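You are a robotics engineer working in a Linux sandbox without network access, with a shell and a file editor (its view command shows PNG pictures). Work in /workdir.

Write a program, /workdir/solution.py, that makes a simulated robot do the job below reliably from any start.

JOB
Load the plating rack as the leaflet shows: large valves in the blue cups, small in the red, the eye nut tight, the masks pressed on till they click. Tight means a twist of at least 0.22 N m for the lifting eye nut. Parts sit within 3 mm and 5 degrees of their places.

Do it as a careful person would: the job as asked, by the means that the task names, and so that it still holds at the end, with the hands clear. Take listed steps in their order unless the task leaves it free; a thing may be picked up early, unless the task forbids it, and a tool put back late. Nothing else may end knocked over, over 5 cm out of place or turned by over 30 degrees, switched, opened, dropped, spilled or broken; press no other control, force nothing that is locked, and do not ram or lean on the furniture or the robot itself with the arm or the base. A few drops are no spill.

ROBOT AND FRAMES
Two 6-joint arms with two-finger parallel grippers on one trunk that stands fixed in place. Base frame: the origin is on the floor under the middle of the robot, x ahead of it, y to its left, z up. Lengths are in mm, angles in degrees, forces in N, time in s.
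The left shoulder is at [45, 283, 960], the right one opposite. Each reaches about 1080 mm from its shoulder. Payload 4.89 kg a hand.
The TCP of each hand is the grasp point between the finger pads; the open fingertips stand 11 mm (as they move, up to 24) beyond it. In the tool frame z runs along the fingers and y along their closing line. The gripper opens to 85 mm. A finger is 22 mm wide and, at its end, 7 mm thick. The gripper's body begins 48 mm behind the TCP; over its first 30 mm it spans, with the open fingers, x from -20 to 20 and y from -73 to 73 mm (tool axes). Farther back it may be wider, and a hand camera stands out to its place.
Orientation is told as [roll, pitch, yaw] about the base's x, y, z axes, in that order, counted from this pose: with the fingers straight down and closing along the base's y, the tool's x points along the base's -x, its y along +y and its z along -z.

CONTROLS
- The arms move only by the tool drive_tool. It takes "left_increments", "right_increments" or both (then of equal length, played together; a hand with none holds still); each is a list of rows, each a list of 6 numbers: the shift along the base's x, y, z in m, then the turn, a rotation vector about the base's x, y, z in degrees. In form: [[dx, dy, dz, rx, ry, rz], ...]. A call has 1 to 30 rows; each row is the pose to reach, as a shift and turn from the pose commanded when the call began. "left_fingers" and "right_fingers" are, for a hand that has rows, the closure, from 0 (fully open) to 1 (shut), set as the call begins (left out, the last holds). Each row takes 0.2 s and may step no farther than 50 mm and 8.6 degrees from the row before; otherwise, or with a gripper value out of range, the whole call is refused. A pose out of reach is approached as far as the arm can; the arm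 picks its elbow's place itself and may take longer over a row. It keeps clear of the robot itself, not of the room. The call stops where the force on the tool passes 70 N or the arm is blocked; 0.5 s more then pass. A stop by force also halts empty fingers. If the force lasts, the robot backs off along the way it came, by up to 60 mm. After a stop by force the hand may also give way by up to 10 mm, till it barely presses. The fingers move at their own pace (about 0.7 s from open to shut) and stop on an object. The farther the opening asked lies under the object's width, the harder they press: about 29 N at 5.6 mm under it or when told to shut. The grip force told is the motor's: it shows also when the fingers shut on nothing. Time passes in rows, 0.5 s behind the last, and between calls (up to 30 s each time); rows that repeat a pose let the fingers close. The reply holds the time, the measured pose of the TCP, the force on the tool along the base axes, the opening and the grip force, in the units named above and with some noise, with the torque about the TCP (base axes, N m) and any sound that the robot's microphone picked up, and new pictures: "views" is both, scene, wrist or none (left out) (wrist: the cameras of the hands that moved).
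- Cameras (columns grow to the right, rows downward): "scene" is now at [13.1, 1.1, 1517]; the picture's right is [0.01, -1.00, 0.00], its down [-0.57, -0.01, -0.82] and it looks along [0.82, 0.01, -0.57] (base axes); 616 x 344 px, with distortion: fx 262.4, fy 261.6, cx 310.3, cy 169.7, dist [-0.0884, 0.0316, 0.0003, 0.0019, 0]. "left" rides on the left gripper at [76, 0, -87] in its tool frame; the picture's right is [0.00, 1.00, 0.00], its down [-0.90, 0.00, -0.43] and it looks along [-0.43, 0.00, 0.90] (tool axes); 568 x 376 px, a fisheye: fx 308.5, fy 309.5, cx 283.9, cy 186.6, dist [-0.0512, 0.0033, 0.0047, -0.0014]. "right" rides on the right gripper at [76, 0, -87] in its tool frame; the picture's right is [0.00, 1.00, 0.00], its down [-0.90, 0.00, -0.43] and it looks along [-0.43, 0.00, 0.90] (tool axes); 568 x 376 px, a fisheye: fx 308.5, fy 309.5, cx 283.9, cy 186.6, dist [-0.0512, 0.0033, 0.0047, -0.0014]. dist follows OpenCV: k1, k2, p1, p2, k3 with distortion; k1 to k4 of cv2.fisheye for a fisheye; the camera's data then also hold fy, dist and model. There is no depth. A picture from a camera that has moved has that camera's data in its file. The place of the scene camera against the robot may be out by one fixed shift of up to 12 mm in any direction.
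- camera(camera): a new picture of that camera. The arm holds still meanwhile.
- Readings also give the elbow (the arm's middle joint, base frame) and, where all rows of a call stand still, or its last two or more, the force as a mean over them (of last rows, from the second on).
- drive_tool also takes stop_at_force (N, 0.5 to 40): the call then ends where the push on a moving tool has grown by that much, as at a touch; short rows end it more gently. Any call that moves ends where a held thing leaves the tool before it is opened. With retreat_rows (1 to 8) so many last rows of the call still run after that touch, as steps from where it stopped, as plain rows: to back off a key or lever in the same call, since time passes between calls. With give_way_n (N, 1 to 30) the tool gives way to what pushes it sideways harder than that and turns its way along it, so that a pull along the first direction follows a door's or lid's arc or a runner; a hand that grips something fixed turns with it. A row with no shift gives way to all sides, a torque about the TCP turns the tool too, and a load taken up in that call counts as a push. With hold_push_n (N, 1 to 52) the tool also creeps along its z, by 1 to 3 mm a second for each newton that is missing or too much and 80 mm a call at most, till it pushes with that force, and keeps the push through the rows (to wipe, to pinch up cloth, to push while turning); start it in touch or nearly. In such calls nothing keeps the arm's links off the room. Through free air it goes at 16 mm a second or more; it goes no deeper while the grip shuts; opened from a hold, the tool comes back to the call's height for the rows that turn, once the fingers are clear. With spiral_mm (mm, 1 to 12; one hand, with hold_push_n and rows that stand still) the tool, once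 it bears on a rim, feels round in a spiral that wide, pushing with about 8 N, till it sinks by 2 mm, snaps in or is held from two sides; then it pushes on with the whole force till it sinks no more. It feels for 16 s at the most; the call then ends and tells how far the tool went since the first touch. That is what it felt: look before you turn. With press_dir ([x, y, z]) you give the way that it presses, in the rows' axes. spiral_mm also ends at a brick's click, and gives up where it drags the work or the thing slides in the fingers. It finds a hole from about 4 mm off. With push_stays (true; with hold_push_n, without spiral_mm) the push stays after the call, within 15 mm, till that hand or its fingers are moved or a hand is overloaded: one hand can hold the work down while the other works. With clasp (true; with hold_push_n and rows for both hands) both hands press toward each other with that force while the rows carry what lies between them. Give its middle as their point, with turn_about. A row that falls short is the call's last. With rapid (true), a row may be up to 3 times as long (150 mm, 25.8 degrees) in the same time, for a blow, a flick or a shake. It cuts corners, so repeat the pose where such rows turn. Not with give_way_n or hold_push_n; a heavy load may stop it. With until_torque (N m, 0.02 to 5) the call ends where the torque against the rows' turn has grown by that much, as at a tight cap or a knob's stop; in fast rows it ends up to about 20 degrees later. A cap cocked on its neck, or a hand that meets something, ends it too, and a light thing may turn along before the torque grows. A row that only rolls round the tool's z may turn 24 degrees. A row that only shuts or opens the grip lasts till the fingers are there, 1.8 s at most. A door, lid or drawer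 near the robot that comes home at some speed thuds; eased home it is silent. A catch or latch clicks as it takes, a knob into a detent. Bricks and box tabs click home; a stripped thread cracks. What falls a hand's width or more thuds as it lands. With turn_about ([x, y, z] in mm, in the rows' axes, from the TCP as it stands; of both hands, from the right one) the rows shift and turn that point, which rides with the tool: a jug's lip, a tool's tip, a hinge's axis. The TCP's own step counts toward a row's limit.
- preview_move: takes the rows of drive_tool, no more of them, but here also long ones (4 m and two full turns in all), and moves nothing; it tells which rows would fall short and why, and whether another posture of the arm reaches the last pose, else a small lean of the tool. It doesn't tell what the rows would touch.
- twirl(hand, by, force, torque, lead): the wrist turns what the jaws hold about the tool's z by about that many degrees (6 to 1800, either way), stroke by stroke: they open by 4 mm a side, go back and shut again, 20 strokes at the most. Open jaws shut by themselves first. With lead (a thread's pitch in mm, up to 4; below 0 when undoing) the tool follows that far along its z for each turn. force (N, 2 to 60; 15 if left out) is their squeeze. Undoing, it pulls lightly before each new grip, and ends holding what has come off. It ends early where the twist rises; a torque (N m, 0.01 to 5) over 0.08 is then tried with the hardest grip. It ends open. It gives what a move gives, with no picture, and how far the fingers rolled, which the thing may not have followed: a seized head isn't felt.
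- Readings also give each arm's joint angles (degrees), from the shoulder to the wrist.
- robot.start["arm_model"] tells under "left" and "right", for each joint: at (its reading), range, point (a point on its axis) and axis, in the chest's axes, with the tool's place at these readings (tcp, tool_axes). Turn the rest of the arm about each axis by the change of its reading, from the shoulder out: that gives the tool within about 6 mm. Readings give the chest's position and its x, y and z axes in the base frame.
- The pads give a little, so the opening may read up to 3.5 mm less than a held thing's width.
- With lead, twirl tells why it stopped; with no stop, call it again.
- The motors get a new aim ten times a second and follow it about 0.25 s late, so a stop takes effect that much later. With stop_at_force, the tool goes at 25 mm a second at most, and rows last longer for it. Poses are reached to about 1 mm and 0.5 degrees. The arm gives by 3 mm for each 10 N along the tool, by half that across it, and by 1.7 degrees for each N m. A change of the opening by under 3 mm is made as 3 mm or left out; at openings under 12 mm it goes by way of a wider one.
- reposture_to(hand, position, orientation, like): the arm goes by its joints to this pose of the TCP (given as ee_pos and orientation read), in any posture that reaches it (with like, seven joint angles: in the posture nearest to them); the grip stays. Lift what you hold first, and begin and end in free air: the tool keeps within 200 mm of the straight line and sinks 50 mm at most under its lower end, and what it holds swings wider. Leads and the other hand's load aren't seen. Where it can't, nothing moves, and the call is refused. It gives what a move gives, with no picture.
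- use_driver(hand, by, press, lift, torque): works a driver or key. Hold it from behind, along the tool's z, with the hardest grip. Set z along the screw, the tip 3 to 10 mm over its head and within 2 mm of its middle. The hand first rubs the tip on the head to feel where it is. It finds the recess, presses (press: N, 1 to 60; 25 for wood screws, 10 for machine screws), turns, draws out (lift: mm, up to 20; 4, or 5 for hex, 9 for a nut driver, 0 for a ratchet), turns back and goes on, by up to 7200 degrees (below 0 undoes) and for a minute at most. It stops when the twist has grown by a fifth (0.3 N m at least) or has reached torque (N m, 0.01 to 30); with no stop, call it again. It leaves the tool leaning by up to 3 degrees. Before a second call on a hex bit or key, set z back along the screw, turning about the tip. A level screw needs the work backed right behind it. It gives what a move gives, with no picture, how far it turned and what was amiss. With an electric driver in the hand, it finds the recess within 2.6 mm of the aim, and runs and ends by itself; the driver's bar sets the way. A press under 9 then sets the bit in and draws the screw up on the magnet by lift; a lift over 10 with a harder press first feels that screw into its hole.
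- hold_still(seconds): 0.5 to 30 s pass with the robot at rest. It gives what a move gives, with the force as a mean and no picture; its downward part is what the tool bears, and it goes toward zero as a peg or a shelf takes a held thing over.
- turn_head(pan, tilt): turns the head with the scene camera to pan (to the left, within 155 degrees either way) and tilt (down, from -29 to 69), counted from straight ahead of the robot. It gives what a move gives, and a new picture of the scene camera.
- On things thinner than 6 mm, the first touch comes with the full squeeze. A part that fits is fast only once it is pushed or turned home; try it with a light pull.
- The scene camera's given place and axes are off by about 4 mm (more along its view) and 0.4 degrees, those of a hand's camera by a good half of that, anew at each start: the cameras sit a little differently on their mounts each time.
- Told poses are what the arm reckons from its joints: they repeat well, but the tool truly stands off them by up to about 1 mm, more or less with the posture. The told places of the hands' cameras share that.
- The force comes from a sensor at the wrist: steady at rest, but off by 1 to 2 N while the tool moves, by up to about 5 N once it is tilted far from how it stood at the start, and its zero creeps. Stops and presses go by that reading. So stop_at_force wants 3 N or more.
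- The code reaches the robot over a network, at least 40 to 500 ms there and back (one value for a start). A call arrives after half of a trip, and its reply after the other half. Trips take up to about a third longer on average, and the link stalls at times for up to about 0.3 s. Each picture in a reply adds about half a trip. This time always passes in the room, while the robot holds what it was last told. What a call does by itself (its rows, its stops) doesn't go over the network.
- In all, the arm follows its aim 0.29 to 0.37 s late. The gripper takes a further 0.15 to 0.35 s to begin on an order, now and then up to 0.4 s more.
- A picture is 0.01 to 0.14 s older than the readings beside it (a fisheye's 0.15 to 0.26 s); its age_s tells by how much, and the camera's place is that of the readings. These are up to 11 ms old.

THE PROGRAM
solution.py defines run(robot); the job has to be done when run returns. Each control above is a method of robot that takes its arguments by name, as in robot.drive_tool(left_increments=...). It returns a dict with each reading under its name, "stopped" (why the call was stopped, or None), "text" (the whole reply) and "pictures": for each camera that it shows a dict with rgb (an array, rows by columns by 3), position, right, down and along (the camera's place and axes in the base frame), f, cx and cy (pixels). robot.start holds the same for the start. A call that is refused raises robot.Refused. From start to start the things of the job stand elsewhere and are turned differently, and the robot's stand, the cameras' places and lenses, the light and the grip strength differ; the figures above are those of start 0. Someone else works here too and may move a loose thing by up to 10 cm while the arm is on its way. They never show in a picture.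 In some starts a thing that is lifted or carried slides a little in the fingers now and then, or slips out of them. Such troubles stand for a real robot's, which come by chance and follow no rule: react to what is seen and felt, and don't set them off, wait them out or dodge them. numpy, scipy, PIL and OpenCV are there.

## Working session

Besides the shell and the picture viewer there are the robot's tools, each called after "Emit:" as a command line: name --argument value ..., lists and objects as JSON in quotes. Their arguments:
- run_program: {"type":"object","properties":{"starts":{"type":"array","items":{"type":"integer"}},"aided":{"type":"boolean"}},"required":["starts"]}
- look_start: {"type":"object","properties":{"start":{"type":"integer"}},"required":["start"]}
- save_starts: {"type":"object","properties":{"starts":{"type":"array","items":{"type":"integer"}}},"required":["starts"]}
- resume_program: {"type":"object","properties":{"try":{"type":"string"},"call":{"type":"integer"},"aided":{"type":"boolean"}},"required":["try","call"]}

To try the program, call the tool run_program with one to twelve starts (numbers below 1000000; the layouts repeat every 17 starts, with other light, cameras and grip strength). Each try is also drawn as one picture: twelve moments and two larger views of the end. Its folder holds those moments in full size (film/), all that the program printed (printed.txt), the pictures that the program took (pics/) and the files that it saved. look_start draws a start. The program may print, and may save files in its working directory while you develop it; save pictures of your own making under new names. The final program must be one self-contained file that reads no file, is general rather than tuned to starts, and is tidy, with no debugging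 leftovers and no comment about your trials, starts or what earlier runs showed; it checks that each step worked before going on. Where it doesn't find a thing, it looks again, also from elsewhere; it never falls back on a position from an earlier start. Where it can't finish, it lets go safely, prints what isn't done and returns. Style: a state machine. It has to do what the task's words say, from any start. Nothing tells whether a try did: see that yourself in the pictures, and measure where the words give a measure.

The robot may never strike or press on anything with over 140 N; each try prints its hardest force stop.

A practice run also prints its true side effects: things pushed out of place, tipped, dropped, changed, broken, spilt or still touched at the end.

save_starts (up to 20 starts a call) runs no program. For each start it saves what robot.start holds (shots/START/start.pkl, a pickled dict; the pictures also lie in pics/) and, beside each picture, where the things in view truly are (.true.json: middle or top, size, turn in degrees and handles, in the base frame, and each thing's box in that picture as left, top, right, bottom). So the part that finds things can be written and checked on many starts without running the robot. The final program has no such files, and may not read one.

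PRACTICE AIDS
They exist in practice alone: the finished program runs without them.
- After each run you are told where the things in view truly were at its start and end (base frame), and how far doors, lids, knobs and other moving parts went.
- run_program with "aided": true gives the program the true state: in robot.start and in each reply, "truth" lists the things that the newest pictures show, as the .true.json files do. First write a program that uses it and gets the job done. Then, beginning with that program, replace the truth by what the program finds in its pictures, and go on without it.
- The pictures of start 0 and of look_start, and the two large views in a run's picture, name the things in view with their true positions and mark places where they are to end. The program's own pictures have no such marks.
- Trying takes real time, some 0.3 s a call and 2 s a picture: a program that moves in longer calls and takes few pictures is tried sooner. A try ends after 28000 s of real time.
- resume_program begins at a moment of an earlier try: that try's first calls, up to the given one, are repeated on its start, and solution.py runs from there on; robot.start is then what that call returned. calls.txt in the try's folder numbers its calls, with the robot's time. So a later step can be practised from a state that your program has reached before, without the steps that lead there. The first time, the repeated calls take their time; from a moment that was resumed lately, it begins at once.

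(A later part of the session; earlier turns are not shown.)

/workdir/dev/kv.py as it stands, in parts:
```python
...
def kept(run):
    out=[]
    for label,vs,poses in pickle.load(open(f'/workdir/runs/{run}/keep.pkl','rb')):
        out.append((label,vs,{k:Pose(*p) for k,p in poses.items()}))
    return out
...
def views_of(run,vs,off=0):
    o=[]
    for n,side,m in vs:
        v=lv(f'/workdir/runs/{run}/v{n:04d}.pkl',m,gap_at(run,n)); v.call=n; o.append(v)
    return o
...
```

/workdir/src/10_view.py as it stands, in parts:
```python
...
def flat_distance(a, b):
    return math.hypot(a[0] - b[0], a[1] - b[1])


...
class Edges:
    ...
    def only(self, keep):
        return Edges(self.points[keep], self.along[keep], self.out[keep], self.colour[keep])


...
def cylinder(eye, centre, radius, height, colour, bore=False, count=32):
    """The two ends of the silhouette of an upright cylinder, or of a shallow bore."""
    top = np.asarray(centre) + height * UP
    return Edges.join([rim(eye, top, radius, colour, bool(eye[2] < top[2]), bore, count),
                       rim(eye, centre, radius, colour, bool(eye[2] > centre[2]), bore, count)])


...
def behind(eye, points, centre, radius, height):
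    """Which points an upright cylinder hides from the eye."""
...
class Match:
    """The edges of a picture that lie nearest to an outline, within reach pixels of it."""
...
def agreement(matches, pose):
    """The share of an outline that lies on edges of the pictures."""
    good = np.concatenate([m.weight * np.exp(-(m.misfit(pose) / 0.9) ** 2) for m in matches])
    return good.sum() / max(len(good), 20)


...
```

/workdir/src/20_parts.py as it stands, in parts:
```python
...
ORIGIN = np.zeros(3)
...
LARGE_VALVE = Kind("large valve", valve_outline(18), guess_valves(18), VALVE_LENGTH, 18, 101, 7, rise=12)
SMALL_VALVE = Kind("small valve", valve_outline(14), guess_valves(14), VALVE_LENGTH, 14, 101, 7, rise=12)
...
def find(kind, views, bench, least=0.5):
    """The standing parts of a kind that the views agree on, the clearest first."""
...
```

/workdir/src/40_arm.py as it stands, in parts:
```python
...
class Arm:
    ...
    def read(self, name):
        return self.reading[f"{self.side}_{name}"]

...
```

```bash
cd /workdir; sed -n 290,560p src/50_job.py; cat dev/harness.py
```

```text
        obstacles = self.obstacles(part)
        spot = max(SIDE_PLACES * [1, arm.outward], key=lambda spot: min(
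            [45] + [flat_distance(spot, thing) - thing[3] - arm.kind.radius for thing in obstacles]))
        goal = Pose(at_height(spot, arm.bench), turn(part.yaw * UP)) @ arm.held.inverse()
        tallest = max([top for _, y, top, _ in obstacles if y * arm.outward > 110], default=0)
        level = max(tallest + 12, arm.bench + 45) + goal.p[2] - arm.bench
        if flat_distance(part.p, self.foot.p) < FOOT_RADIUS + arm.kind.radius + 20:
            level = max(level, self.clear_of_rack + goal.p[2])
            arm.move(Pose(at_height(arm.aim.p, level), arm.aim.R), speed=40)
        else:
            back = arm.aim.p + 25 * unit(at_height(goal.p - arm.aim.p, 0))
            arm.move(arm.aim.raised(20), Pose(at_height(back, max(level, back[2] + 20)), arm.aim.R), speed=70)
        arm.move(Pose(at_height(goal.p, level), goal.R), speed=150)
        return self.set_down(arm)

    def free_hand(self, arm):
        """Puts down what the hand holds and takes the hand away."""
        if arm.kind is FOOT:
            self.set_down(arm)
        elif arm.kind and (arm.clicked or arm.kind is NUT and self.eye):
            self.let_go(arm)
        elif arm.kind:
            self.set_aside(arm)
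        elif arm.gap < 60 and arm.aim.p[2] < arm.bench + TRAVEL_HEIGHT - 1:
            arm.set_gap(arm.gap + 10)
        self.park(arm)

    # ---- fitting parts to the rack

    @property
    def clear_of_rack(self):
        """How high over the bench a part passes the rack."""
        return (NUT_SEAT + NUT.height if self.eye else POST_TOP) + 14

    def tool_at(self, arm, seat):
        """The tool pose that has the held part in its seat."""
        yaw = -20 * arm.outward
        if seat.kind is NUT:
            yaw = 110
        elif seat.kind is MASK:
            yaw = wrap(self.foot.yaw + 45 * seat.cup - 15, 180) + 15
        upright = Pose(ORIGIN, turn((yaw - tool_yaw(arm.held.R.T)) * UP))
        goal = self.foot @ seat.pose
        if seat.kind is SPIDER:
            upright = SPIDER.turned_like(Pose(ORIGIN, goal.R), upright)
        return Pose(goal.p, upright.R) @ arm.held.inverse()

    def bring(self, arm, seat):
        """Carries the held part to just over its seat; gives the tool pose that seats it."""
        over = self.clear_of_rack - seat.height
        above = self.tool_at(arm, seat).raised(over)
        self.cross(arm, above, above.p[2] - arm.bench)
        for heights in ((over, seat.entry + 8), ()):
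            view = arm.look()
            self.sight_foot(arm, view)
            self.sight_held(arm, view)
            goal = self.tool_at(arm, seat)
            if heights:
                arm.move(*map(goal.raised, heights), speed=70)
        return goal

    def approach(self, arm, seat, goal):
        arm.move(goal.raised(seat.entry + 3), speed=SLOW)
        arm.aim = arm.pose

    def slide_onto_post(self, arm, seat, goal):
        self.approach(arm, seat, goal)
        for _ in range(4):
            short = arm.feel_down(goal.raised(-2), 5, 16) - 2
            dbg('short', short, 'off', arm.pose.p - goal.p, arm.force, arm.read('ft_torque'))  #dbg
            if short < 12:
                return
            arm.push_down(8, spiral_mm=2)
            goal = Pose(at_height(arm.pose.p, goal.p[2]), goal.R)
        raise Trouble(f"the {seat.kind.name} does not go onto the post")

    def feel_into_seat(self, arm, seat, goal):
        for nudge in NUDGES:
            nudged = Pose(at_height(goal.place([*nudge, 0]), goal.p[2]), goal.R)
            self.approach(arm, seat, nudged)
            arm.feel_down(nudged.raised(0 if seat.kind is MASK else -2), 12 if seat.kind is MASK else 5)
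            dbg('short', arm.pose.p[2] - goal.p[2], 'off', arm.pose.p - goal.p, arm.force, arm.read('ft_torque'))  #dbg
            if arm.pose.p[2] - goal.p[2] < seat.entry / 2:
                return
            arm.move(arm.aim.raised(4), speed=SLOW)
        raise Trouble(f"the {seat.kind.name} does not go into its seat")

    def start_thread(self, arm, goal):
        self.approach(arm, EYE_SEAT, goal)
        arm.feel_down(goal.raised(EYE_SEAT.entry - 9), 4, 6)
        dbg('nut over seat', arm.pose.p - goal.p, arm.force)  #dbg
        arm.roll(200, 12, hold_push_n=4, until_torque=0.15)
        dbg('nut over seat', arm.pose.p - goal.p, arm.force, arm.read('ft_torque'))  #dbg
        eye = self.foot.inverse() @ arm.pose @ arm.held
        if not arm.move(arm.pose.raised(5), speed=5, stop_at_force=8):
            raise Trouble("the eye nut's thread has not caught")
        self.eye = Pose(at_height(ORIGIN, eye.p[2]), turn(eye.yaw * UP))

    def grip_eye(self, arm):
        """Takes the ring of the nut on the post anew, with the hand turned back for another stroke."""
        eye = self.foot @ self.eye
        grip = Pose(eye.p + NUT.grip_height * UP, attitude(wrap(eye.yaw + 90 - 40, 180) + 40))
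        if arm.kind:
            arm.release(EYE_OPENING)
            arm.move(Pose(grip.p, attitude(tool_yaw(arm.aim.R))))
            back = tool_yaw(grip.R) - tool_yaw(arm.aim.R)
            if abs(back) > 0.5:
                arm.roll(-back)
        else:
            self.travel(arm, grip.raised(45), EYE_OPENING)
            arm.feel_down(grip, 7, SLOW)
        arm.set_gap(0)
        if abs(arm.gap - NUT.grip_width) > 4:
            raise Trouble("the fingers missed the eye nut's ring")
        arm.kind, arm.held = NUT, arm.pose.inverse() @ eye

    def turn_eye(self, arm, by, step, **options):
        try:
            return arm.roll(by, step, **options)
        finally:
            eye = self.foot.inverse() @ arm.pose @ arm.held
            self.eye = Pose(at_height(ORIGIN, eye.p[2]), turn(eye.yaw * UP))
            dbg('nut over seat', eye.p - EYE_SEAT.pose.p, arm.force, arm.read('ft_torque'))  #dbg

    # ---- the states

    def fetch_foot(self):
        arm = self.arms[0]
        self.park(self.arms[1])
        foot = self.close_look(arm, FOOT, self.find_foot(arm, (850, -30)))
        if flat_distance(foot.p, WORK_PLACE) > 25:
            self.grasp(arm, FOOT, foot)
            goal = Pose(at_height(WORK_PLACE, arm.aim.p[2] + 16), arm.aim.R)
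            arm.move(arm.aim.raised(16), goal, speed=75)
            foot = self.set_down(arm)
        self.foot = foot
        return State.CALIBRATE

    def calibrate_hands(self):
        """Each hand looks at the foot from four sides and touches its post."""
        for arm in self.arms[::-1]:
            views = []
            for x, y, z, yaw in ((-25, 0, 160, 95), (-25, 0, 160, -15), (-25, 0, 160, -125), (20, 35, 160, -50)):
                goal = Pose(at_height(self.foot.p, arm.bench) + [x, arm.outward * y, z], attitude(arm.outward * yaw))
                if views:
                    arm.move(goal)
                else:
                    self.travel(arm, goal)
                views.append(arm.look())
            keep('calib', views)  #dbg
            rough = calibrate(views, arm.bench, 0)
            if rough is None:
                raise Trouble("the looks at the foot do not agree")
            over = self.touch(arm, rough[1].p + POST_TOP * UP)
            if abs(over) > 5:
                raise Trouble("the fingers missed the post")
            arm.bench = rough[1].p[2] + over
            arm.mount, self.foot = calibrate(views, arm.bench, 0) or rough
        self.calibrated, self.setbacks = True, 0
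        return State.PICK

    def pick(self):
        """Takes the next part with a fairly upright hand; a far one is first set down nearer."""
        kind, self.at_rack = self.seat.kind, False
        pose = self.seek(kind)
        for _ in range(3):
            arm = self.arm = self.arm_for(pose.p)
            pose = self.close_look(arm, kind, pose)
            by_rim = kind is NUT and self.grasp_attitude(arm, kind, pose) is None
            self.grasp(arm, NUT_BY_RIM if by_rim else kind, pose)
            if not by_rim and -arm.aim.R[2, 2] > math.cos(math.radians(MOST_TILT + 2)):
                return State.PLACE
            pose = self.set_aside(arm)
        raise Trouble(f"the {kind.name} stays too far off")

    def place(self):
        arm, seat, self.at_rack = self.arm, self.seat, True
        goal = self.bring(arm, seat)
        if seat.kind is NUT:
            self.start_thread(arm, goal)
            return State.TIGHTEN
        if seat.cup is None:
            self.slide_onto_post(arm, seat, goal)
        else:
            self.feel_into_seat(arm, seat, goal)
        self.let_go(arm)
        return State.PRESS if seat.kind is MASK else State.CHECK

    def tighten(self):
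        """Runs the nut down in half turns, then twists it tight and feels that it sits on the hub."""
        arm = self.arm
        for _ in range(20):
            self.grip_eye(arm)
            idle = arm.twist
            if self.turn_eye(arm, tool_yaw(arm.aim.R) + 90, 6, hold_push_n=3, until_torque=0.12):
                break
        else:
            raise Trouble("the eye nut keeps turning")
        for _ in range(15):
            self.turn_eye(arm, 2, 1)
            if arm.twist - idle > TIGHT_TORQUE:
                break
        else:
            raise Trouble("the eye nut has not come tight")
        self.let_go(arm)
        if abs(self.touch(arm, self.foot.place((NUT_SEAT + NUT.height) * UP))) > 2.5:
            raise Trouble("the eye nut does not sit on the hub")
        return self.step_done()

    def press(self):
        """Presses a mask with the shut fingertips till it clicks."""
        arm = self.arm
        if not arm.clicked:
            top = self.foot.place(self.seat.pose.p + MASK.height * UP)
            home = Pose(top + FINGERTIP * UP, attitude(tool_yaw(arm.aim.R)))
            arm.set_gap(0)
            arm.move(Pose(at_height(home.p, arm.aim.p[2]), home.R))
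            arm.feel_down(home.raised(-2), 5, 15)
            dbg('mask top', arm.pose.p - home.p, arm.force)  #dbg
            for force in (22, 36, 52):
                arm.push_down(force, 6)
                dbg('mask top', arm.pose.p - home.p, arm.force, arm.clicked)  #dbg
                if arm.clicked:
                    break
            over = arm.pose.p[2] - home.p[2]
            arm.move(home.raised(15), speed=60)
            if not arm.clicked and not -3 < over < 0.5:
                raise Trouble("the mask has not clicked home")
        return State.CHECK

    def check(self):
        arm, seat = self.arm, self.seat
        arm.move(arm.aim.raised(15), gap=FULL_GAP)
        if not (self.shows_seated(arm, seat) or self.is_seated(arm, seat)):
            raise Trouble(f"the {seat.kind.name} is not in its seat")
        return self.step_done()

    def step_done(self):
        self.seated.append(self.seat)
        self.setbacks = 0
        return State.PICK if self.seat else State.FINISH

    def recover(self):
        """Frees the hands, forgets where the loose parts were and sees how far the step has got."""
        for arm in self.arms:
            self.free_hand(arm)
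        self.loose = {kind: [] for kind in PARTS}
        if not self.calibrated:
            return State.FETCH_FOOT
        if not self.seat:
            return State.FINISH
        if not self.at_rack:
            return State.PICK
        arm, seat = self.arm, self.seat
        self.foot = FOOT.turned_like(self.find_foot(arm, self.foot.p), self.foot)
        if seat.kind is NUT:
            return State.TIGHTEN if self.eye else State.PICK
        if not self.is_seated(arm, seat):
            return State.PICK
        return State.PRESS if seat.kind is MASK else self.step_done()

    def finish(self):
        for arm in self.arms:
            self.free_hand(arm)
        return State.DONE


def run(robot):
    Job(robot).run()

# ======================= dev harness
import time as _time, pickle as _pickle, base64 as _b64, traceback as _tb
np.set_printoptions(precision=2, suppress=True, linewidth=200)
class Budget(BaseException): pass
_T = {'n': 0, 'keep': [], 'truth': None}
def dbg(*a):
    print(f"   [{_T['n']}]", *[(f"<{x.p} y{x.yaw:.1f} l{x.lean:.1f}>" if isinstance(x, Pose) else round(float(x), 2) if isinstance(x, (float, np.floating)) else x) for x in a], file=open('log.txt', 'a'))
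def keep(label, views, **poses):
    _T['keep'].append((label, [(v.call, v.side, v.mount) for v in views], {k: (p.p, p.R) for k, p in poses.items()}))
    _pickle.dump(_T['keep'], open('keep.pkl', 'wb'))
def tru(name, p):
    t = [t for t in _T['truth'] or [] if name in t['name']]
    if not t: return None
    t = min(t, key=lambda t: flat_distance(t['centre'], p))
    return f"TRUE {t['centre']} z{t['foot_top_z']} y{t['yaw']} t{t['tilt']}"
class Tap:
    def __init__(s, robot):
        s.r = robot; s.start = robot.start; s.Refused = robot.Refused; s.end = _time.time() + WALL
    def __getattr__(s, name):
        def call(**kw):
            _T['n'] += 1
            if _T['n'] > CALLS or _time.time() > s.end: raise Budget()
            r = getattr(s.r, name)(**kw)
            if r.get('truth'): _T['truth'] = r['truth']
            h = 'left' if 'left_increments' in kw or kw.get('hand') == 'left' else 'right'
            if name == 'camera':
                p = dict(r['pictures'][kw['camera']]); p['rgb'] = cv2.imencode('.png', p['rgb'])[1]
                _pickle.dump({'pic': p, 'truth': r.get('truth'), 'read': {'gap': r[kw['camera'] + '_finger_gap']} if kw['camera'] + '_finger_gap' in r else {}}, open(f"v{_T['n']:04d}.pkl", 'wb'))
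            else:
                o = {k: v for k, v in kw.items() if 'incr' not in k}
                n = len(kw.get(h + '_increments', []))
                known = ('clock', 'left', 'right', 'chest', 'head', 'stopped', 'truth')
                extra = [x for x in r['text'].split('\n') if not x.startswith(known)]
                print(_T['n'], h[0], f"t{r['clock']} n{n}", ' '.join(f"{k.replace(h+'_','')[:7]}={round(v,2) if isinstance(v,float) else v}" for k, v in o.items()), r[h + '_ee_pos'], r[h + '_orientation'], 'F', r[h + '_force'], 'Tz', r[h + '_ft_torque'][2], 'g', r[h + '_finger_gap'], r[h + '_grip_force'], (r['stopped'] or '')[:70], *[e[:200] for e in extra], file=open('log.txt', 'a'))
            return r
        return call
_look = Arm.look
def _look2(self):
    v = _look(self); v.call = _T['n']; v.side = self.side; v.mount = self.mount.copy(); return v
Arm.look = _look2
def _pack(x):
    if isinstance(x, Pose): return ('P', x.p, x.R)
    if isinstance(x, Kind): return ('K', x.name)
    if isinstance(x, Seat): return ('E', SEATS.index(x))
    if isinstance(x, State): return ('S', x.name)
    if isinstance(x, dict): return ('D', [(_pack(k), _pack(v)) for k, v in x.items()])
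    if isinstance(x, (list, tuple, set)): return ('L', type(x).__name__, [_pack(v) for v in x])
    return ('V', x)
def _unpack(x):
    if x[0] == 'P': return Pose(x[1], x[2])
    if x[0] == 'K': return [k for k in (FOOT, *PARTS) if k.name == x[1]][0]
    if x[0] == 'E': return SEATS[x[1]]
    if x[0] == 'S': return State.__members__.get(x[1], State.PICK)
    if x[0] == 'D': return {_unpack(k): _unpack(v) for k, v in x[1]}
    if x[0] == 'L': return {'list': list, 'tuple': tuple, 'set': set}[x[1]](_unpack(v) for v in x[2])
    return x[1]
def snapshot(job):
    d = {k: _pack(v) for k, v in vars(job).items() if k not in ('robot', 'arms', 'arm')}
    a = [(_pack(arm.aim), arm.mount, arm.bench, _pack(arm.kind), _pack(arm.held), arm.clicked, arm is job.arm) for arm in job.arms]
    _pickle.dump((_T['n'], d, a), open(f"state_{_T['n']:04d}.pkl", 'wb'))
    dbg('STATE', job.state.name, len(job.seated), f"wall {_time.time()-_T['t0']:.0f}")
    if STOP_AT in (job.state.name, str(len(job.seated))): raise Budget()
def patch(job): pass
def run(robot):
    _T['t0'] = _time.time()
    try:
        if RESUME:
            n, d, a = _pickle.loads(_b64.b64decode(RESUME)); _T['n'] = n
            robot.start.setdefault('arm_model', ARM_MODEL)
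        job = Job(Tap(robot))
        if RESUME:
            for k, v in d.items(): setattr(job, k, _unpack(v))
            for arm, (aim, mount, bench, *more) in zip(job.arms, a):
                arm.aim = _unpack(aim); arm.mount = mount; arm.bench = bench
                if more:
                    arm.kind, arm.held, arm.clicked = _unpack(more[0]), _unpack(more[1]), more[2]
                    if more[3]: job.arm = arm
        if RESUME: patch(job)
        job.run()
    except Budget: print('BUDGET/STOP')
    except Exception: print(_tb.format_exc()[-900:])
    print('calls', _T['n'], 'wall', round(_time.time() - _T['t0']))
```

```bash
cd /workdir; cat dev/lib.py dev/kv.py dev/lg.sh dev/sv.py; ls runs; nproc; grep -h "found" runs/014_start3/log.txt | head -40
```

```text
import glob,pickle,json,sys
def dbg(*a): print(*[f'<{x.p} y{x.yaw:.1f} l{x.lean:.1f}>' if type(x).__name__=='Pose' else x for x in a])
for _f in sorted(glob.glob('/workdir/src/[0-3]*.py')): exec(compile(open(_f).read(),_f,'exec'))
np.set_printoptions(precision=2,suppress=True,linewidth=200)
CAM_IN_TOOL=Pose([76,0,-87],np.array([[0,1,0],[-0.9035,0,-0.4286],[-0.4286,0,0.9035]]).T)
def lv(f,mount=np.zeros(6),gap=85):
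    if f.endswith('.pkl'):
        d=pickle.load(open(f,'rb'))
        if d['pic']['rgb'].ndim<3: d['pic']['rgb']=cv2.imdecode(d['pic']['rgb'],1)
        v=View(d['pic'],mount,None,d['read'].get('gap',gap)); v.truth=d.get('truth'); v.read=d['read']
    else:
        p=json.load(open(f[:-4]+'.json')); p['rgb']=cv2.imread(f)[:,:,::-1]; v=View(p,mount,None,gap)
    v.tool=v.told@CAM_IN_TOOL.inverse(); v.name=f
    if f.endswith('.pkl') and 'tool' in d['read']: v.tool=Pose(*d['read']['tool'])
    return v
def draw(v,items,crop=None,sc=4,pad=15):
    """items: list of (outline,pose)"""
    pts=[];ms=[]
    for o,p in items:
        m=Match(v,o,p,2); ms.append((m,v.project(p.place(m.points)),m.misfit(p)))
    allp=np.concatenate([m[1] for m in ms]) if ms else np.zeros((0,2))
    H,W=v.rgb.shape[:2]
    if crop is None and len(allp):
        x0,y0=np.maximum(allp.min(0)-pad,0).astype(int); x1,y1=np.minimum(allp.max(0)+pad,[W,H]).astype(int)
    else: x0,y0,x1,y1=crop or (0,0,W,H)
    im=cv2.resize(np.clip(v.rgb[y0:y1,x0:x1],0,255).astype(np.uint8),None,fx=sc,fy=sc,interpolation=cv2.INTER_CUBIC)[:,:,::-1].copy()
    for m,px,r in ms:
        for q,w,e in zip(px,m.weight,r):
            c=(0,255,0) if w>.5 and abs(e)<.7 else (255,0,255)
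            cv2.circle(im,tuple(int(round(a*16)) for a in (q-[x0,y0]+.5)*sc-.5),16,c,-1,cv2.LINE_AA,4)
    return im[::-1,::-1].copy()
def sheet(ims,out='/workdir/pics/a.png',width=1800):
    rows=[[]];w=0
    for i in ims:
        if w+i.shape[1]>width and rows[-1]: rows.append([]);w=0
        rows[-1].append(i);w+=i.shape[1]
    R=[]
    for r in rows:
        H=max(i.shape[0] for i in r); x=np.hstack([cv2.copyMakeBorder(i,0,H-i.shape[0],0,2,0) for i in r]); R.append(x)
    W=max(x.shape[1] for x in R)
    cv2.imwrite(out,np.vstack([cv2.copyMakeBorder(x,0,2,0,W-x.shape[1],0) for x in R]))
exec(open('/workdir/dev/lib.py').read())
KINDS={k.name:k for k in (FOOT,SLEEVE,LARGE_VALVE,SMALL_VALVE,SPIDER,NUT,MASK)}
def kept(run):
    out=[]
    for label,vs,poses in pickle.load(open(f'/workdir/runs/{run}/keep.pkl','rb')):
        out.append((label,vs,{k:Pose(*p) for k,p in poses.items()}))
    return out
import re,functools
@functools.lru_cache(None)
def gaps(run):
    return [(int(m[1]),float(m[2])) for m in (re.match(r'(\d+) [lr] t.* g ([-\d.]+) ',l) for l in open(f'/workdir/runs/{run}/log.txt')) if m]
def gap_at(run,n):
    return ([85]+[g for k,g in gaps(run) if k<n])[-1]
def views_of(run,vs,off=0):
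    o=[]
    for n,side,m in vs:
        v=lv(f'/workdir/runs/{run}/v{n:04d}.pkl',m,gap_at(run,n)); v.call=n; o.append(v)
    return o
def show(run,pick,sc=3,full=False,foot=True):
    ims=[]
    for label,vs,P in kept(run):
        if not pick(label,vs[-1][0]): continue
        for v in views_of(run,vs):
            items=[]
            k=KINDS.get(label.split(' ',1)[-1])
            if k and 'part' in P: items.append((k.outline,P['part']))
            if foot and 'foot' in P: items.append((foot_outline,P['foot']))
            im=draw(v,items,(0,0,568,376) if full or not items else None,sc)
            cv2.putText(im,f'{v.call} {label}',(3,14),0,0.5,(0,255,255),1); ims.append(im)
    sheet(ims)
if __name__=='__main__' and len(sys.argv)>2:
    sel=sys.argv[2].split(',')
    show(sys.argv[1],lambda l,n:any(s==str(n) or (not s.isdigit() and s in l) for s in sel),float(sys.argv[3]) if len(sys.argv)>3 else 2,'full' in sys.argv,'nofoot' not in sys.argv)
#!/bin/bash
# lg.sh run from to [all]
awk -v a=$2 -v b=$3 '{n=$1; gsub(/[\[\]]/,"",n); if (n+0>=a && n+0<=b) print}' /workdir/runs/$1/log.txt | { if [ -z "$4" ]; then grep -v "^[0-9]* [lr] t[0-9.]* n[0-9]* \( \|fingers=0.[0-9]* \)\[.* g [0-9.]* [0-9.]* $"; else cat; fi; } | sed 's/stopped in row \([0-9]*\) ([a-z]* hand): the force on the tool changed by as.*/TOUCH\1/; s/  */ /g; s/\[ /[/g; s/ \]/]/g' | cut -c1-${W:-210}
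import sys; A=sys.argv[1:]; sys.argv=sys.argv[:1]
exec(open('/workdir/dev/kv.py').read())
ims=[]
for a in A[1:]:
    run,ns=a.split(':')
    for n in ns.split(','):
        v=lv(f'/workdir/runs/{run}/v{int(n):04d}.pkl'); im=cv2.resize(v.rgb.astype(np.uint8)[::-1,::-1,::-1],None,fx=float(A[0]),fy=float(A[0]),interpolation=cv2.INTER_CUBIC)
        cv2.putText(im,f'{run} {n}',(3,14),0,0.5,(0,255,255),1); ims.append(im)
sheet(ims)
002_start1
003_start0
004_start0
005_start1
005_start12
005_start2
005_start3
005_start5
005_start8
006_start12
007_start12
008_start12
008_start3
009_start12
009_start3
010_start12
011_start12
012_start12
013_start12
014_start3
014_start4
014_start6
014_start7
2
   [50]   found sleeve <[ 845.94 -341.35  739.69] y0.0 l0.0> 0.74 TRUE [847.0, -341.0, 769.0] z[740.0, 798.0] y-103.0 t0
   [50]   found spider <[ 979.42 -190.32  739.59] y20.0 l0.0> 0.79 TRUE [980.0, -190.0, 757.0] z[740.0, 774.0] y-92.0 t0
   [50]   found eye nut <[1008.29 -342.34  739.28] y176.3 l0.0> 0.51 None
   [50]   found mask <[ 825.26 -155.7   749.1 ] y0.0 l0.0> 0.89 TRUE [826.0, -155.0, 759.0] z[748.0, 771.0] y-86.0 t0
   [50]   found mask <[ 841.27 -185.76  749.48] y0.0 l0.0> 0.88 TRUE [842.0, -185.0, 759.0] z[748.0, 771.0] y-91.0 t0
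   [50]   found mask <[ 840.49 -214.89  749.31] y0.0 l0.0> 0.85 TRUE [841.0, -214.0, 759.0] z[748.0, 771.0] y-88.0 t0
   [50]   found mask <[ 874.54 -195.76  748.49] y0.0 l0.0> 0.75 TRUE [842.0, -185.0, 759.0] z[748.0, 771.0] y-91.0 t0
   [50]   found mask <[ 870.73 -227.15  748.48] y0.0 l0.0> 0.75 TRUE [841.0, -214.0, 759.0] z[748.0, 771.0] y-88.0 t0
   [50]   found mask <[ 842.72 -273.27  748.43] y0.0 l0.0> 0.75 TRUE [844.0, -273.0, 759.0] z[748.0, 771.0] y-96.0 t0
   [50]   found mask <[ 876.32 -285.03  746.53] y0.0 l0.0> 0.69 TRUE [844.0, -273.0, 759.0] z[748.0, 771.0] y-96.0 t0
   [50]   found mask <[ 881.67 -142.57  746.67] y0.0 l0.0> 0.6 TRUE [881.0, -143.0, 759.0] z[748.0, 771.0] y-86.0 t0
   [79]   found large valve <[908.89 288.22 743.29] y0.0 l0.0> 0.67 TRUE [907.0, 288.0, 796.0] z[744.0, 848.0] y-120.0 t0
   [79]   found large valve <[881.56 241.38 743.41] y0.0 l0.0> 0.61 TRUE [880.0, 241.0, 796.0] z[744.0, 848.0] y-120.0 t0
   [79]   found large valve <[802.74 224.09 741.62] y0.0 l0.0> 0.57 TRUE [801.0, 224.0, 796.0] z[744.0, 848.0] y-120.0 t0
   [79]   found large valve <[1173.63   16.8   741.78] y0.0 l0.0> 0.57 TRUE [853.0, 194.0, 796.0] z[744.0, 848.0] y-120.0 t0
   [79]   found large valve <[883.62 365.48 743.14] y0.0 l0.0> 0.54 TRUE [882.0, 364.0, 796.0] z[744.0, 848.0] y-120.0 t0
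   [79]   found small valve <[854.65 194.42 742.46] y0.0 l0.0> 0.66 TRUE [853.0, 194.0, 796.0] z[744.0, 848.0] y-120.0 t0
   [79]   found small valve <[936.73 335.63 742.3 ] y0.0 l0.0> 0.6 TRUE [934.0, 334.0, 796.0] z[744.0, 848.0] y-120.0 t0
   [79]   found small valve <[829.42 271.38 743.14] y0.0 l0.0> 0.59 TRUE [828.0, 271.0, 796.0] z[744.0, 848.0] y-120.0 t0
   [79]   found small valve <[856.08 318.11 743.96] y0.0 l0.0> 0.57 TRUE [855.0, 318.0, 796.0] z[744.0, 848.0] y-120.0 t0
   [147]   found large valve <[1166.76   19.49  745.89] y0.0 l0.0> 0.69 TRUE [853.0, 194.0, 796.0] z[744.0, 848.0] y-120.0 t0
   [147]   found large valve <[883.46 365.76 742.69] y0.0 l0.0> 0.56 TRUE [882.0, 364.0, 796.0] z[744.0, 848.0] y-120.0 t0
   [147]   found small valve <[854.62 194.16 741.69] y0.0 l0.0> 0.66 TRUE [853.0, 194.0, 796.0] z[744.0, 848.0] y-120.0 t0
   [147]   found small valve <[829.41 271.49 741.68] y0.0 l0.0> 0.64 TRUE [828.0, 271.0, 796.0] z[744.0, 848.0] y-120.0 t0
   [147]   found small valve <[856.5  318.59 742.07] y0.0 l0.0> 0.6 TRUE [855.0, 318.0, 796.0] z[744.0, 848.0] y-120.0 t0
   [147]   found small valve <[936.43 335.62 742.34] y0.0 l0.0> 0.57 TRUE [934.0, 334.0, 796.0] z[744.0, 848.0] y-120.0 t0
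   [152]   found large valve <[1173.98   16.33  741.16] y0.0 l0.0> 0.6 TRUE [853.0, 194.0, 796.0] z[744.0, 848.0] y-120.0 t0
   [152]   found large valve <[883.89 365.67 742.38] y0.0 l0.0> 0.52 TRUE [882.0, 364.0, 796.0] z[744.0, 848.0] y-120.0 t0
   [152]   found small valve <[854.95 193.99 741.48] y0.0 l0.0> 0.67 TRUE [853.0, 194.0, 796.0] z[744.0, 848.0] y-120.0 t0
   [152]   found small valve <[829.68 271.33 741.41] y0.0 l0.0> 0.65 TRUE [828.0, 271.0, 796.0] z[744.0, 848.0] y-120.0 t0
   [152]   found small valve <[856.58 318.43 742.42] y0.0 l0.0> 0.61 TRUE [855.0, 318.0, 796.0] z[744.0, 848.0] y-120.0 t0
   [152]   found small valve <[936.74 335.57 741.97] y0.0 l0.0> 0.55 TRUE [934.0, 334.0, 796.0] z[744.0, 848.0] y-120.0 t0
   [157]   found large valve <[1174.76   16.19  741.57] y0.0 l0.0> 0.63 TRUE [853.0, 194.0, 796.0] z[744.0, 848.0] y-120.0 t0
   [157]   found large valve <[883.62 365.76 743.  ] y0.0 l0.0> 0.56 TRUE [882.0, 364.0, 796.0] z[744.0, 848.0] y-120.0 t0
   [157]   found small valve <[829.39 271.59 742.56] y0.0 l0.0> 0.65 TRUE [828.0, 271.0, 796.0] z[744.0, 848.0] y-120.0 t0
   [157]   found small valve <[854.82 194.36 742.18] y0.0 l0.0> 0.63 TRUE [853.0, 194.0, 796.0] z[744.0, 848.0] y-120.0 t0
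   [157]   found small valve <[856.03 318.43 743.88] y0.0 l0.0> 0.57 TRUE [855.0, 318.0, 796.0] z[744.0, 848.0] y-120.0 t0
   [157]   found small valve <[936.61 335.65 742.72] y0.0 l0.0> 0.54 TRUE [934.0, 334.0, 796.0] z[744.0, 848.0] y-120.0 t0
   [162]   found large valve <[1164.4    20.26  747.66] y0.0 l0.0> 0.67 TRUE [853.0, 194.0, 796.0] z[744.0, 848.0] y-120.0 t0
   [162]   found large valve <[883.38 364.96 743.3 ] y0.0 l0.0> 0.52 TRUE [882.0, 364.0, 796.0] z[744.0, 848.0] y-120.0 t0
```

```bash
cd /workdir; cat > dev/t8.py <<'E'
import sys; A=sys.argv[1:]; sys.argv=sys.argv[:1]
exec(open('/workdir/dev/kv.py').read())
def part_score(views,outline,pose): return agreement([Match(v,outline,pose,2) for v in views],pose)
def head(r): return lambda eye: (lambda h: h.only(~behind(eye,h.points,ORIGIN,4.3,104)))(cylinder(eye,ORIGIN,r,1.3,None,count=48))
for run in A:
    seen=set()
    for label,vs,P in kept(run):
        if label!='survey' or vs[0][1]!='left' or seen: continue
        seen.add(1)
        views=views_of(run,vs); T=[t for v in views for t in v.truth or [] if 'valve' in t['name']]
        print(run,vs[0][0])
        for kind,r in((LARGE_VALVE,18),(SMALL_VALVE,14)):
            for p in find(kind,views,740,0.35):
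                t=min(T,key=lambda t:flat_distance(t['centre'],p.p)); d=flat_distance(t['centre'],p.p)
                print('  ',kind.name,p.p,f'{p.score:.2f} head {part_score(views,head(r),p):.2f} stem {part_score(views,stem_outline,p):.2f}',(t['name'],t['size']) if d<6 else 'FALSE')
E
python dev/t8.py 014_start3 014_start4 014_start6 014_start7
```

```text
014_start3 77
   large valve [908.89 288.22 743.29] 0.67 head 0.69 stem 0.63 ('unplated intake valve', [36.0, 36.0, 104.0])
   large valve [881.56 241.38 743.4 ] 0.61 head 0.63 stem 0.58 ('unplated intake valve', [36.0, 36.0, 104.0])
   large valve [1166.13   19.65  746.5 ] 0.59 head 0.59 stem 0.00 FALSE
   large valve [802.73 224.1  741.64] 0.58 head 0.56 stem 0.60 ('unplated intake valve', [36.0, 36.0, 104.0])
   large valve [883.63 365.48 743.12] 0.54 head 0.52 stem 0.58 ('unplated intake valve', [36.0, 36.0, 104.0])
   large valve [1029.39 -224.04  739.73] 0.49 head 0.65 stem 0.02 FALSE
   large valve [1178.93   58.92  743.37] 0.44 head 0.52 stem 0.31 FALSE
   large valve [ 856.6  -133.02  738.72] 0.44 head 0.52 stem 0.25 FALSE
   large valve [744.27 -22.57 749.73] 0.42 head 0.54 stem 0.07 FALSE
   large valve [1149.89  -97.08  746.66] 0.41 head 0.51 stem 0.16 FALSE
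   large valve [1008.17 -164.53  741.66] 0.35 head 0.48 stem 0.10 FALSE
   small valve [854.66 194.42 742.44] 0.66 head 0.71 stem 0.58 ('unplated exhaust valve', [28.0, 28.0, 104.0])
   small valve [936.72 335.63 742.31] 0.60 head 0.56 stem 0.65 ('unplated exhaust valve', [28.0, 28.0, 104.0])
   small valve [829.44 271.37 743.13] 0.59 head 0.52 stem 0.71 ('unplated exhaust valve', [28.0, 28.0, 104.0])
   small valve [856.08 318.11 743.95] 0.57 head 0.51 stem 0.65 ('unplated exhaust valve', [28.0, 28.0, 104.0])
   small valve [1162.62   32.69  737.72] 0.53 head 0.55 stem 0.00 FALSE
   small valve [881.64 364.65 750.33] 0.46 head 0.48 stem 0.44 ('unplated intake valve', [36.0, 36.0, 104.0])
   small valve [1138.38  -82.63  752.64] 0.46 head 0.56 stem 0.23 FALSE
   small valve [1006.46 -245.28  739.29] 0.43 head 0.59 stem 0.11 FALSE
   small valve [ 858.12 -127.13  740.66] 0.41 head 0.53 stem 0.09 FALSE
   small valve [798.71 222.97 746.49] 0.41 head 0.52 stem 0.24 ('unplated intake valve', [36.0, 36.0, 104.0])
   small valve [ 931.79 -216.04  737.24] 0.40 head 0.50 stem 0.03 FALSE
   small valve [1033.85 -173.35  741.94] 0.39 head 0.60 stem 0.05 FALSE
   small valve [1153.92   67.45  751.74] 0.39 head 0.48 stem 0.26 FALSE
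   small valve [1003.37 -140.01  741.01] 0.36 head 0.52 stem 0.06 FALSE
014_start4 120
   large valve [1157.85   36.47  741.  ] 0.66 head 0.65 stem 0.00 FALSE
   large valve [919.03 315.87 742.58] 0.61 head 0.54 stem 0.72 ('unplated intake valve', [36.0, 36.0, 104.0])
   large valve [865.39 204.06 742.64] 0.60 head 0.58 stem 0.63 ('unplated intake valve', [36.0, 36.0, 104.0])
   large valve [921.92 261.82 743.81] 0.58 head 0.53 stem 0.65 ('unplated intake valve', [36.0, 36.0, 104.0])
   large valve [744.64 -29.11 753.26] 0.51 head 0.65 stem 0.02 FALSE
   large valve [1131.29  184.47  738.95] 0.47 head 0.59 stem 0.28 FALSE
   large valve [856.08 366.81 741.61] 0.43 head 0.46 stem 0.37 ('unplated intake valve', [36.0, 36.0, 104.0])
   large valve [ 952.77 -191.08  743.62] 0.40 head 0.47 stem 0.21 FALSE
   large valve [1154.   -102.34  743.  ] 0.40 head 0.55 stem 0.13 FALSE
   large valve [1020.24 -152.97  743.52] 0.38 head 0.50 stem 0.15 FALSE
   large valve [1178.03  481.45  740.76] 0.38 head 0.66 stem 0.05 FALSE
   large valve [ 965.52 -224.26  740.26] 0.36 head 0.47 stem 0.09 FALSE
   small valve [925.62 207.51 744.21] 0.63 head 0.60 stem 0.68 ('unplated exhaust valve', [28.0, 28.0, 104.0])
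   small valve [862.35 258.19 743.87] 0.63 head 0.64 stem 0.61 ('unplated exhaust valve', [28.0, 28.0, 104.0])
   small valve [1010.45 -334.22  738.84] 0.62 head 0.65 stem 0.00 FALSE
   small valve [858.72 312.12 744.16] 0.61 head 0.51 stem 0.74 ('unplated exhaust valve', [28.0, 28.0, 104.0])
   small valve [ 857.15 -128.54  742.32] 0.49 head 0.58 stem 0.23 FALSE
   small valve [918.91 315.81 737.11] 0.49 head 0.35 stem 0.68 ('unplated intake valve', [36.0, 36.0, 104.0])
   small valve [921.5  261.83 738.54] 0.49 head 0.36 stem 0.66 ('unplated intake valve', [36.0, 36.0, 104.0])
   small valve [1155.18 -103.98  739.04] 0.48 head 0.64 stem 0.12 FALSE
   small valve [ 947.23 -221.21  741.7 ] 0.46 head 0.55 stem 0.24 FALSE
   small valve [1139.38   62.58  742.64] 0.44 head 0.51 stem 0.37 FALSE
   small valve [ 938.96 -177.37  743.84] 0.44 head 0.55 stem 0.18 FALSE
   small valve [916.19 370.11 743.08] 0.44 head 0.41 stem 0.49 ('unplated exhaust valve', [28.0, 28.0, 104.0])
   small valve [856.95 204.34 753.04] 0.42 head 0.41 stem 0.47 FALSE
   small valve [1016.96 -229.44  751.7 ] 0.40 head 0.53 stem 0.06 FALSE
   small valve [1153.95   10.81  742.99] 0.38 head 0.44 stem 0.00 FALSE
   small valve [1030.08 -183.05  743.19] 0.38 head 0.55 stem 0.07 FALSE
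   small valve [1011.65 -152.47  748.62] 0.35 head 0.50 stem 0.10 FALSE
014_start6 77
   large valve [863.28 190.64 742.32] 0.66 head 0.66 stem 0.66 ('unplated intake valve', [36.0, 36.0, 104.0])
   large valve [889.54 311.85 742.65] 0.60 head 0.60 stem 0.61 ('unplated intake valve', [36.0, 36.0, 104.0])
   large valve [905.49 259.93 742.07] 0.60 head 0.59 stem 0.60 ('unplated intake valve', [36.0, 36.0, 104.0])
   large valve [1129.52  -72.96  748.8 ] 0.55 head 0.63 stem 0.34 FALSE
   large valve [743.97 -27.7  755.92] 0.49 head 0.71 stem 0.03 FALSE
   large valve [816.92 346.8  741.78] 0.48 head 0.49 stem 0.48 ('unplated intake valve', [36.0, 36.0, 104.0])
   large valve [1158.94   16.55  737.64] 0.47 head 0.46 stem 0.00 FALSE
   large valve [1170.16   54.47  737.84] 0.46 head 0.43 stem 0.52 FALSE
   large valve [ 929.67 -225.87  740.61] 0.42 head 0.50 stem 0.03 FALSE
   large valve [ 990.73 -169.29  740.8 ] 0.38 head 0.48 stem 0.17 FALSE
   large valve [711.45 -30.78 739.03] 0.36 head 0.41 stem 0.14 FALSE
   small valve [832.24 294.73 742.7 ] 0.61 head 0.66 stem 0.55 ('unplated exhaust valve', [28.0, 28.0, 104.0])
   small valve [919.75 208.06 743.32] 0.60 head 0.57 stem 0.64 ('unplated exhaust valve', [28.0, 28.0, 104.0])
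   small valve [848.15 242.59 741.83] 0.58 head 0.59 stem 0.57 ('unplated exhaust valve', [28.0, 28.0, 104.0])
   small valve [873.58 363.56 743.2 ] 0.49 head 0.41 stem 0.61 ('unplated exhaust valve', [28.0, 28.0, 104.0])
   small valve [1149.93   44.15  743.9 ] 0.49 head 0.50 stem 0.00 FALSE
   small valve [1121.55  -60.71  753.5 ] 0.48 head 0.54 stem 0.34 FALSE
   small valve [ 881.35 -152.9   738.52] 0.47 head 0.61 stem 0.16 FALSE
   small valve [ 856.05 -130.48  738.67] 0.47 head 0.57 stem 0.22 FALSE
   small valve [ 914.95 -223.17  740.07] 0.45 head 0.53 stem 0.04 FALSE
   small valve [ 987.72 -155.38  749.8 ] 0.44 head 0.59 stem 0.14 FALSE
   small valve [1171.82   88.19  746.29] 0.43 head 0.39 stem 0.49 FALSE
   small valve [ 988.53 -243.45  743.35] 0.43 head 0.65 stem 0.02 FALSE
   small valve [859.74 189.39 742.54] 0.38 head 0.45 stem 0.30 ('unplated intake valve', [36.0, 36.0, 104.0])
   small valve [ 948.54 -148.05  737.12] 0.37 head 0.48 stem 0.11 FALSE
014_start7 75
   large valve [810.13 185.35 744.61] 0.75 head 0.77 stem 0.73 ('unplated intake valve', [36.0, 36.0, 104.0])
   large valve [871.04 238.19 744.63] 0.68 head 0.74 stem 0.59 ('unplated intake valve', [36.0, 36.0, 104.0])
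   large valve [871.91 292.25 744.69] 0.65 head 0.70 stem 0.55 ('unplated intake valve', [36.0, 36.0, 104.0])
   large valve [1119.94  -15.21  748.23] 0.64 head 0.68 stem 0.53 FALSE
   large valve [812.54 346.99 745.15] 0.50 head 0.41 stem 0.65 ('unplated intake valve', [36.0, 36.0, 104.0])
   large valve [ 835.91 -191.16  737.73] 0.43 head 0.42 stem 0.02 FALSE
   large valve [735.    23.46 748.3 ] 0.42 head 0.65 stem 0.05 FALSE
   large valve [ 950.31 -194.94  739.66] 0.40 head 0.55 stem 0.11 FALSE
   large valve [1014.38 -165.65  736.58] 0.38 head 0.49 stem 0.18 FALSE
   large valve [1122.49 -156.54  745.24] 0.35 head 0.47 stem 0.22 FALSE
   small valve [810.98 239.31 744.14] 0.71 head 0.73 stem 0.68 ('unplated exhaust valve', [28.0, 28.0, 104.0])
   small valve [811.78 293.36 745.2 ] 0.70 head 0.66 stem 0.75 ('unplated exhaust valve', [28.0, 28.0, 104.0])
   small valve [870.15 184.08 744.35] 0.67 head 0.73 stem 0.58 ('unplated exhaust valve', [28.0, 28.0, 104.0])
   small valve [1128.15  -14.14  743.56] 0.59 head 0.61 stem 0.45 FALSE
   small valve [873.1  346.33 744.46] 0.56 head 0.57 stem 0.54 ('unplated exhaust valve', [28.0, 28.0, 104.0])
   small valve [ 856.52 -126.21  742.32] 0.50 head 0.63 stem 0.20 FALSE
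   small valve [ 940.46 -187.51  746.96] 0.48 head 0.64 stem 0.10 FALSE
   small valve [1159.3   -61.09  739.66] 0.45 head 0.52 stem 0.33 FALSE
   small valve [808.09 188.62 743.66] 0.40 head 0.42 stem 0.39 ('unplated intake valve', [36.0, 36.0, 104.0])
   small valve [1012.8  -155.78  741.93] 0.36 head 0.48 stem 0.14 FALSE
   small valve [807.7  351.74 741.96] 0.35 head 0.35 stem 0.34 FALSE
```

```bash
cd /workdir; python dev/sv.py 1.55 014_start4:120,122 014_start7:75,77
```

```text
(no output)
```

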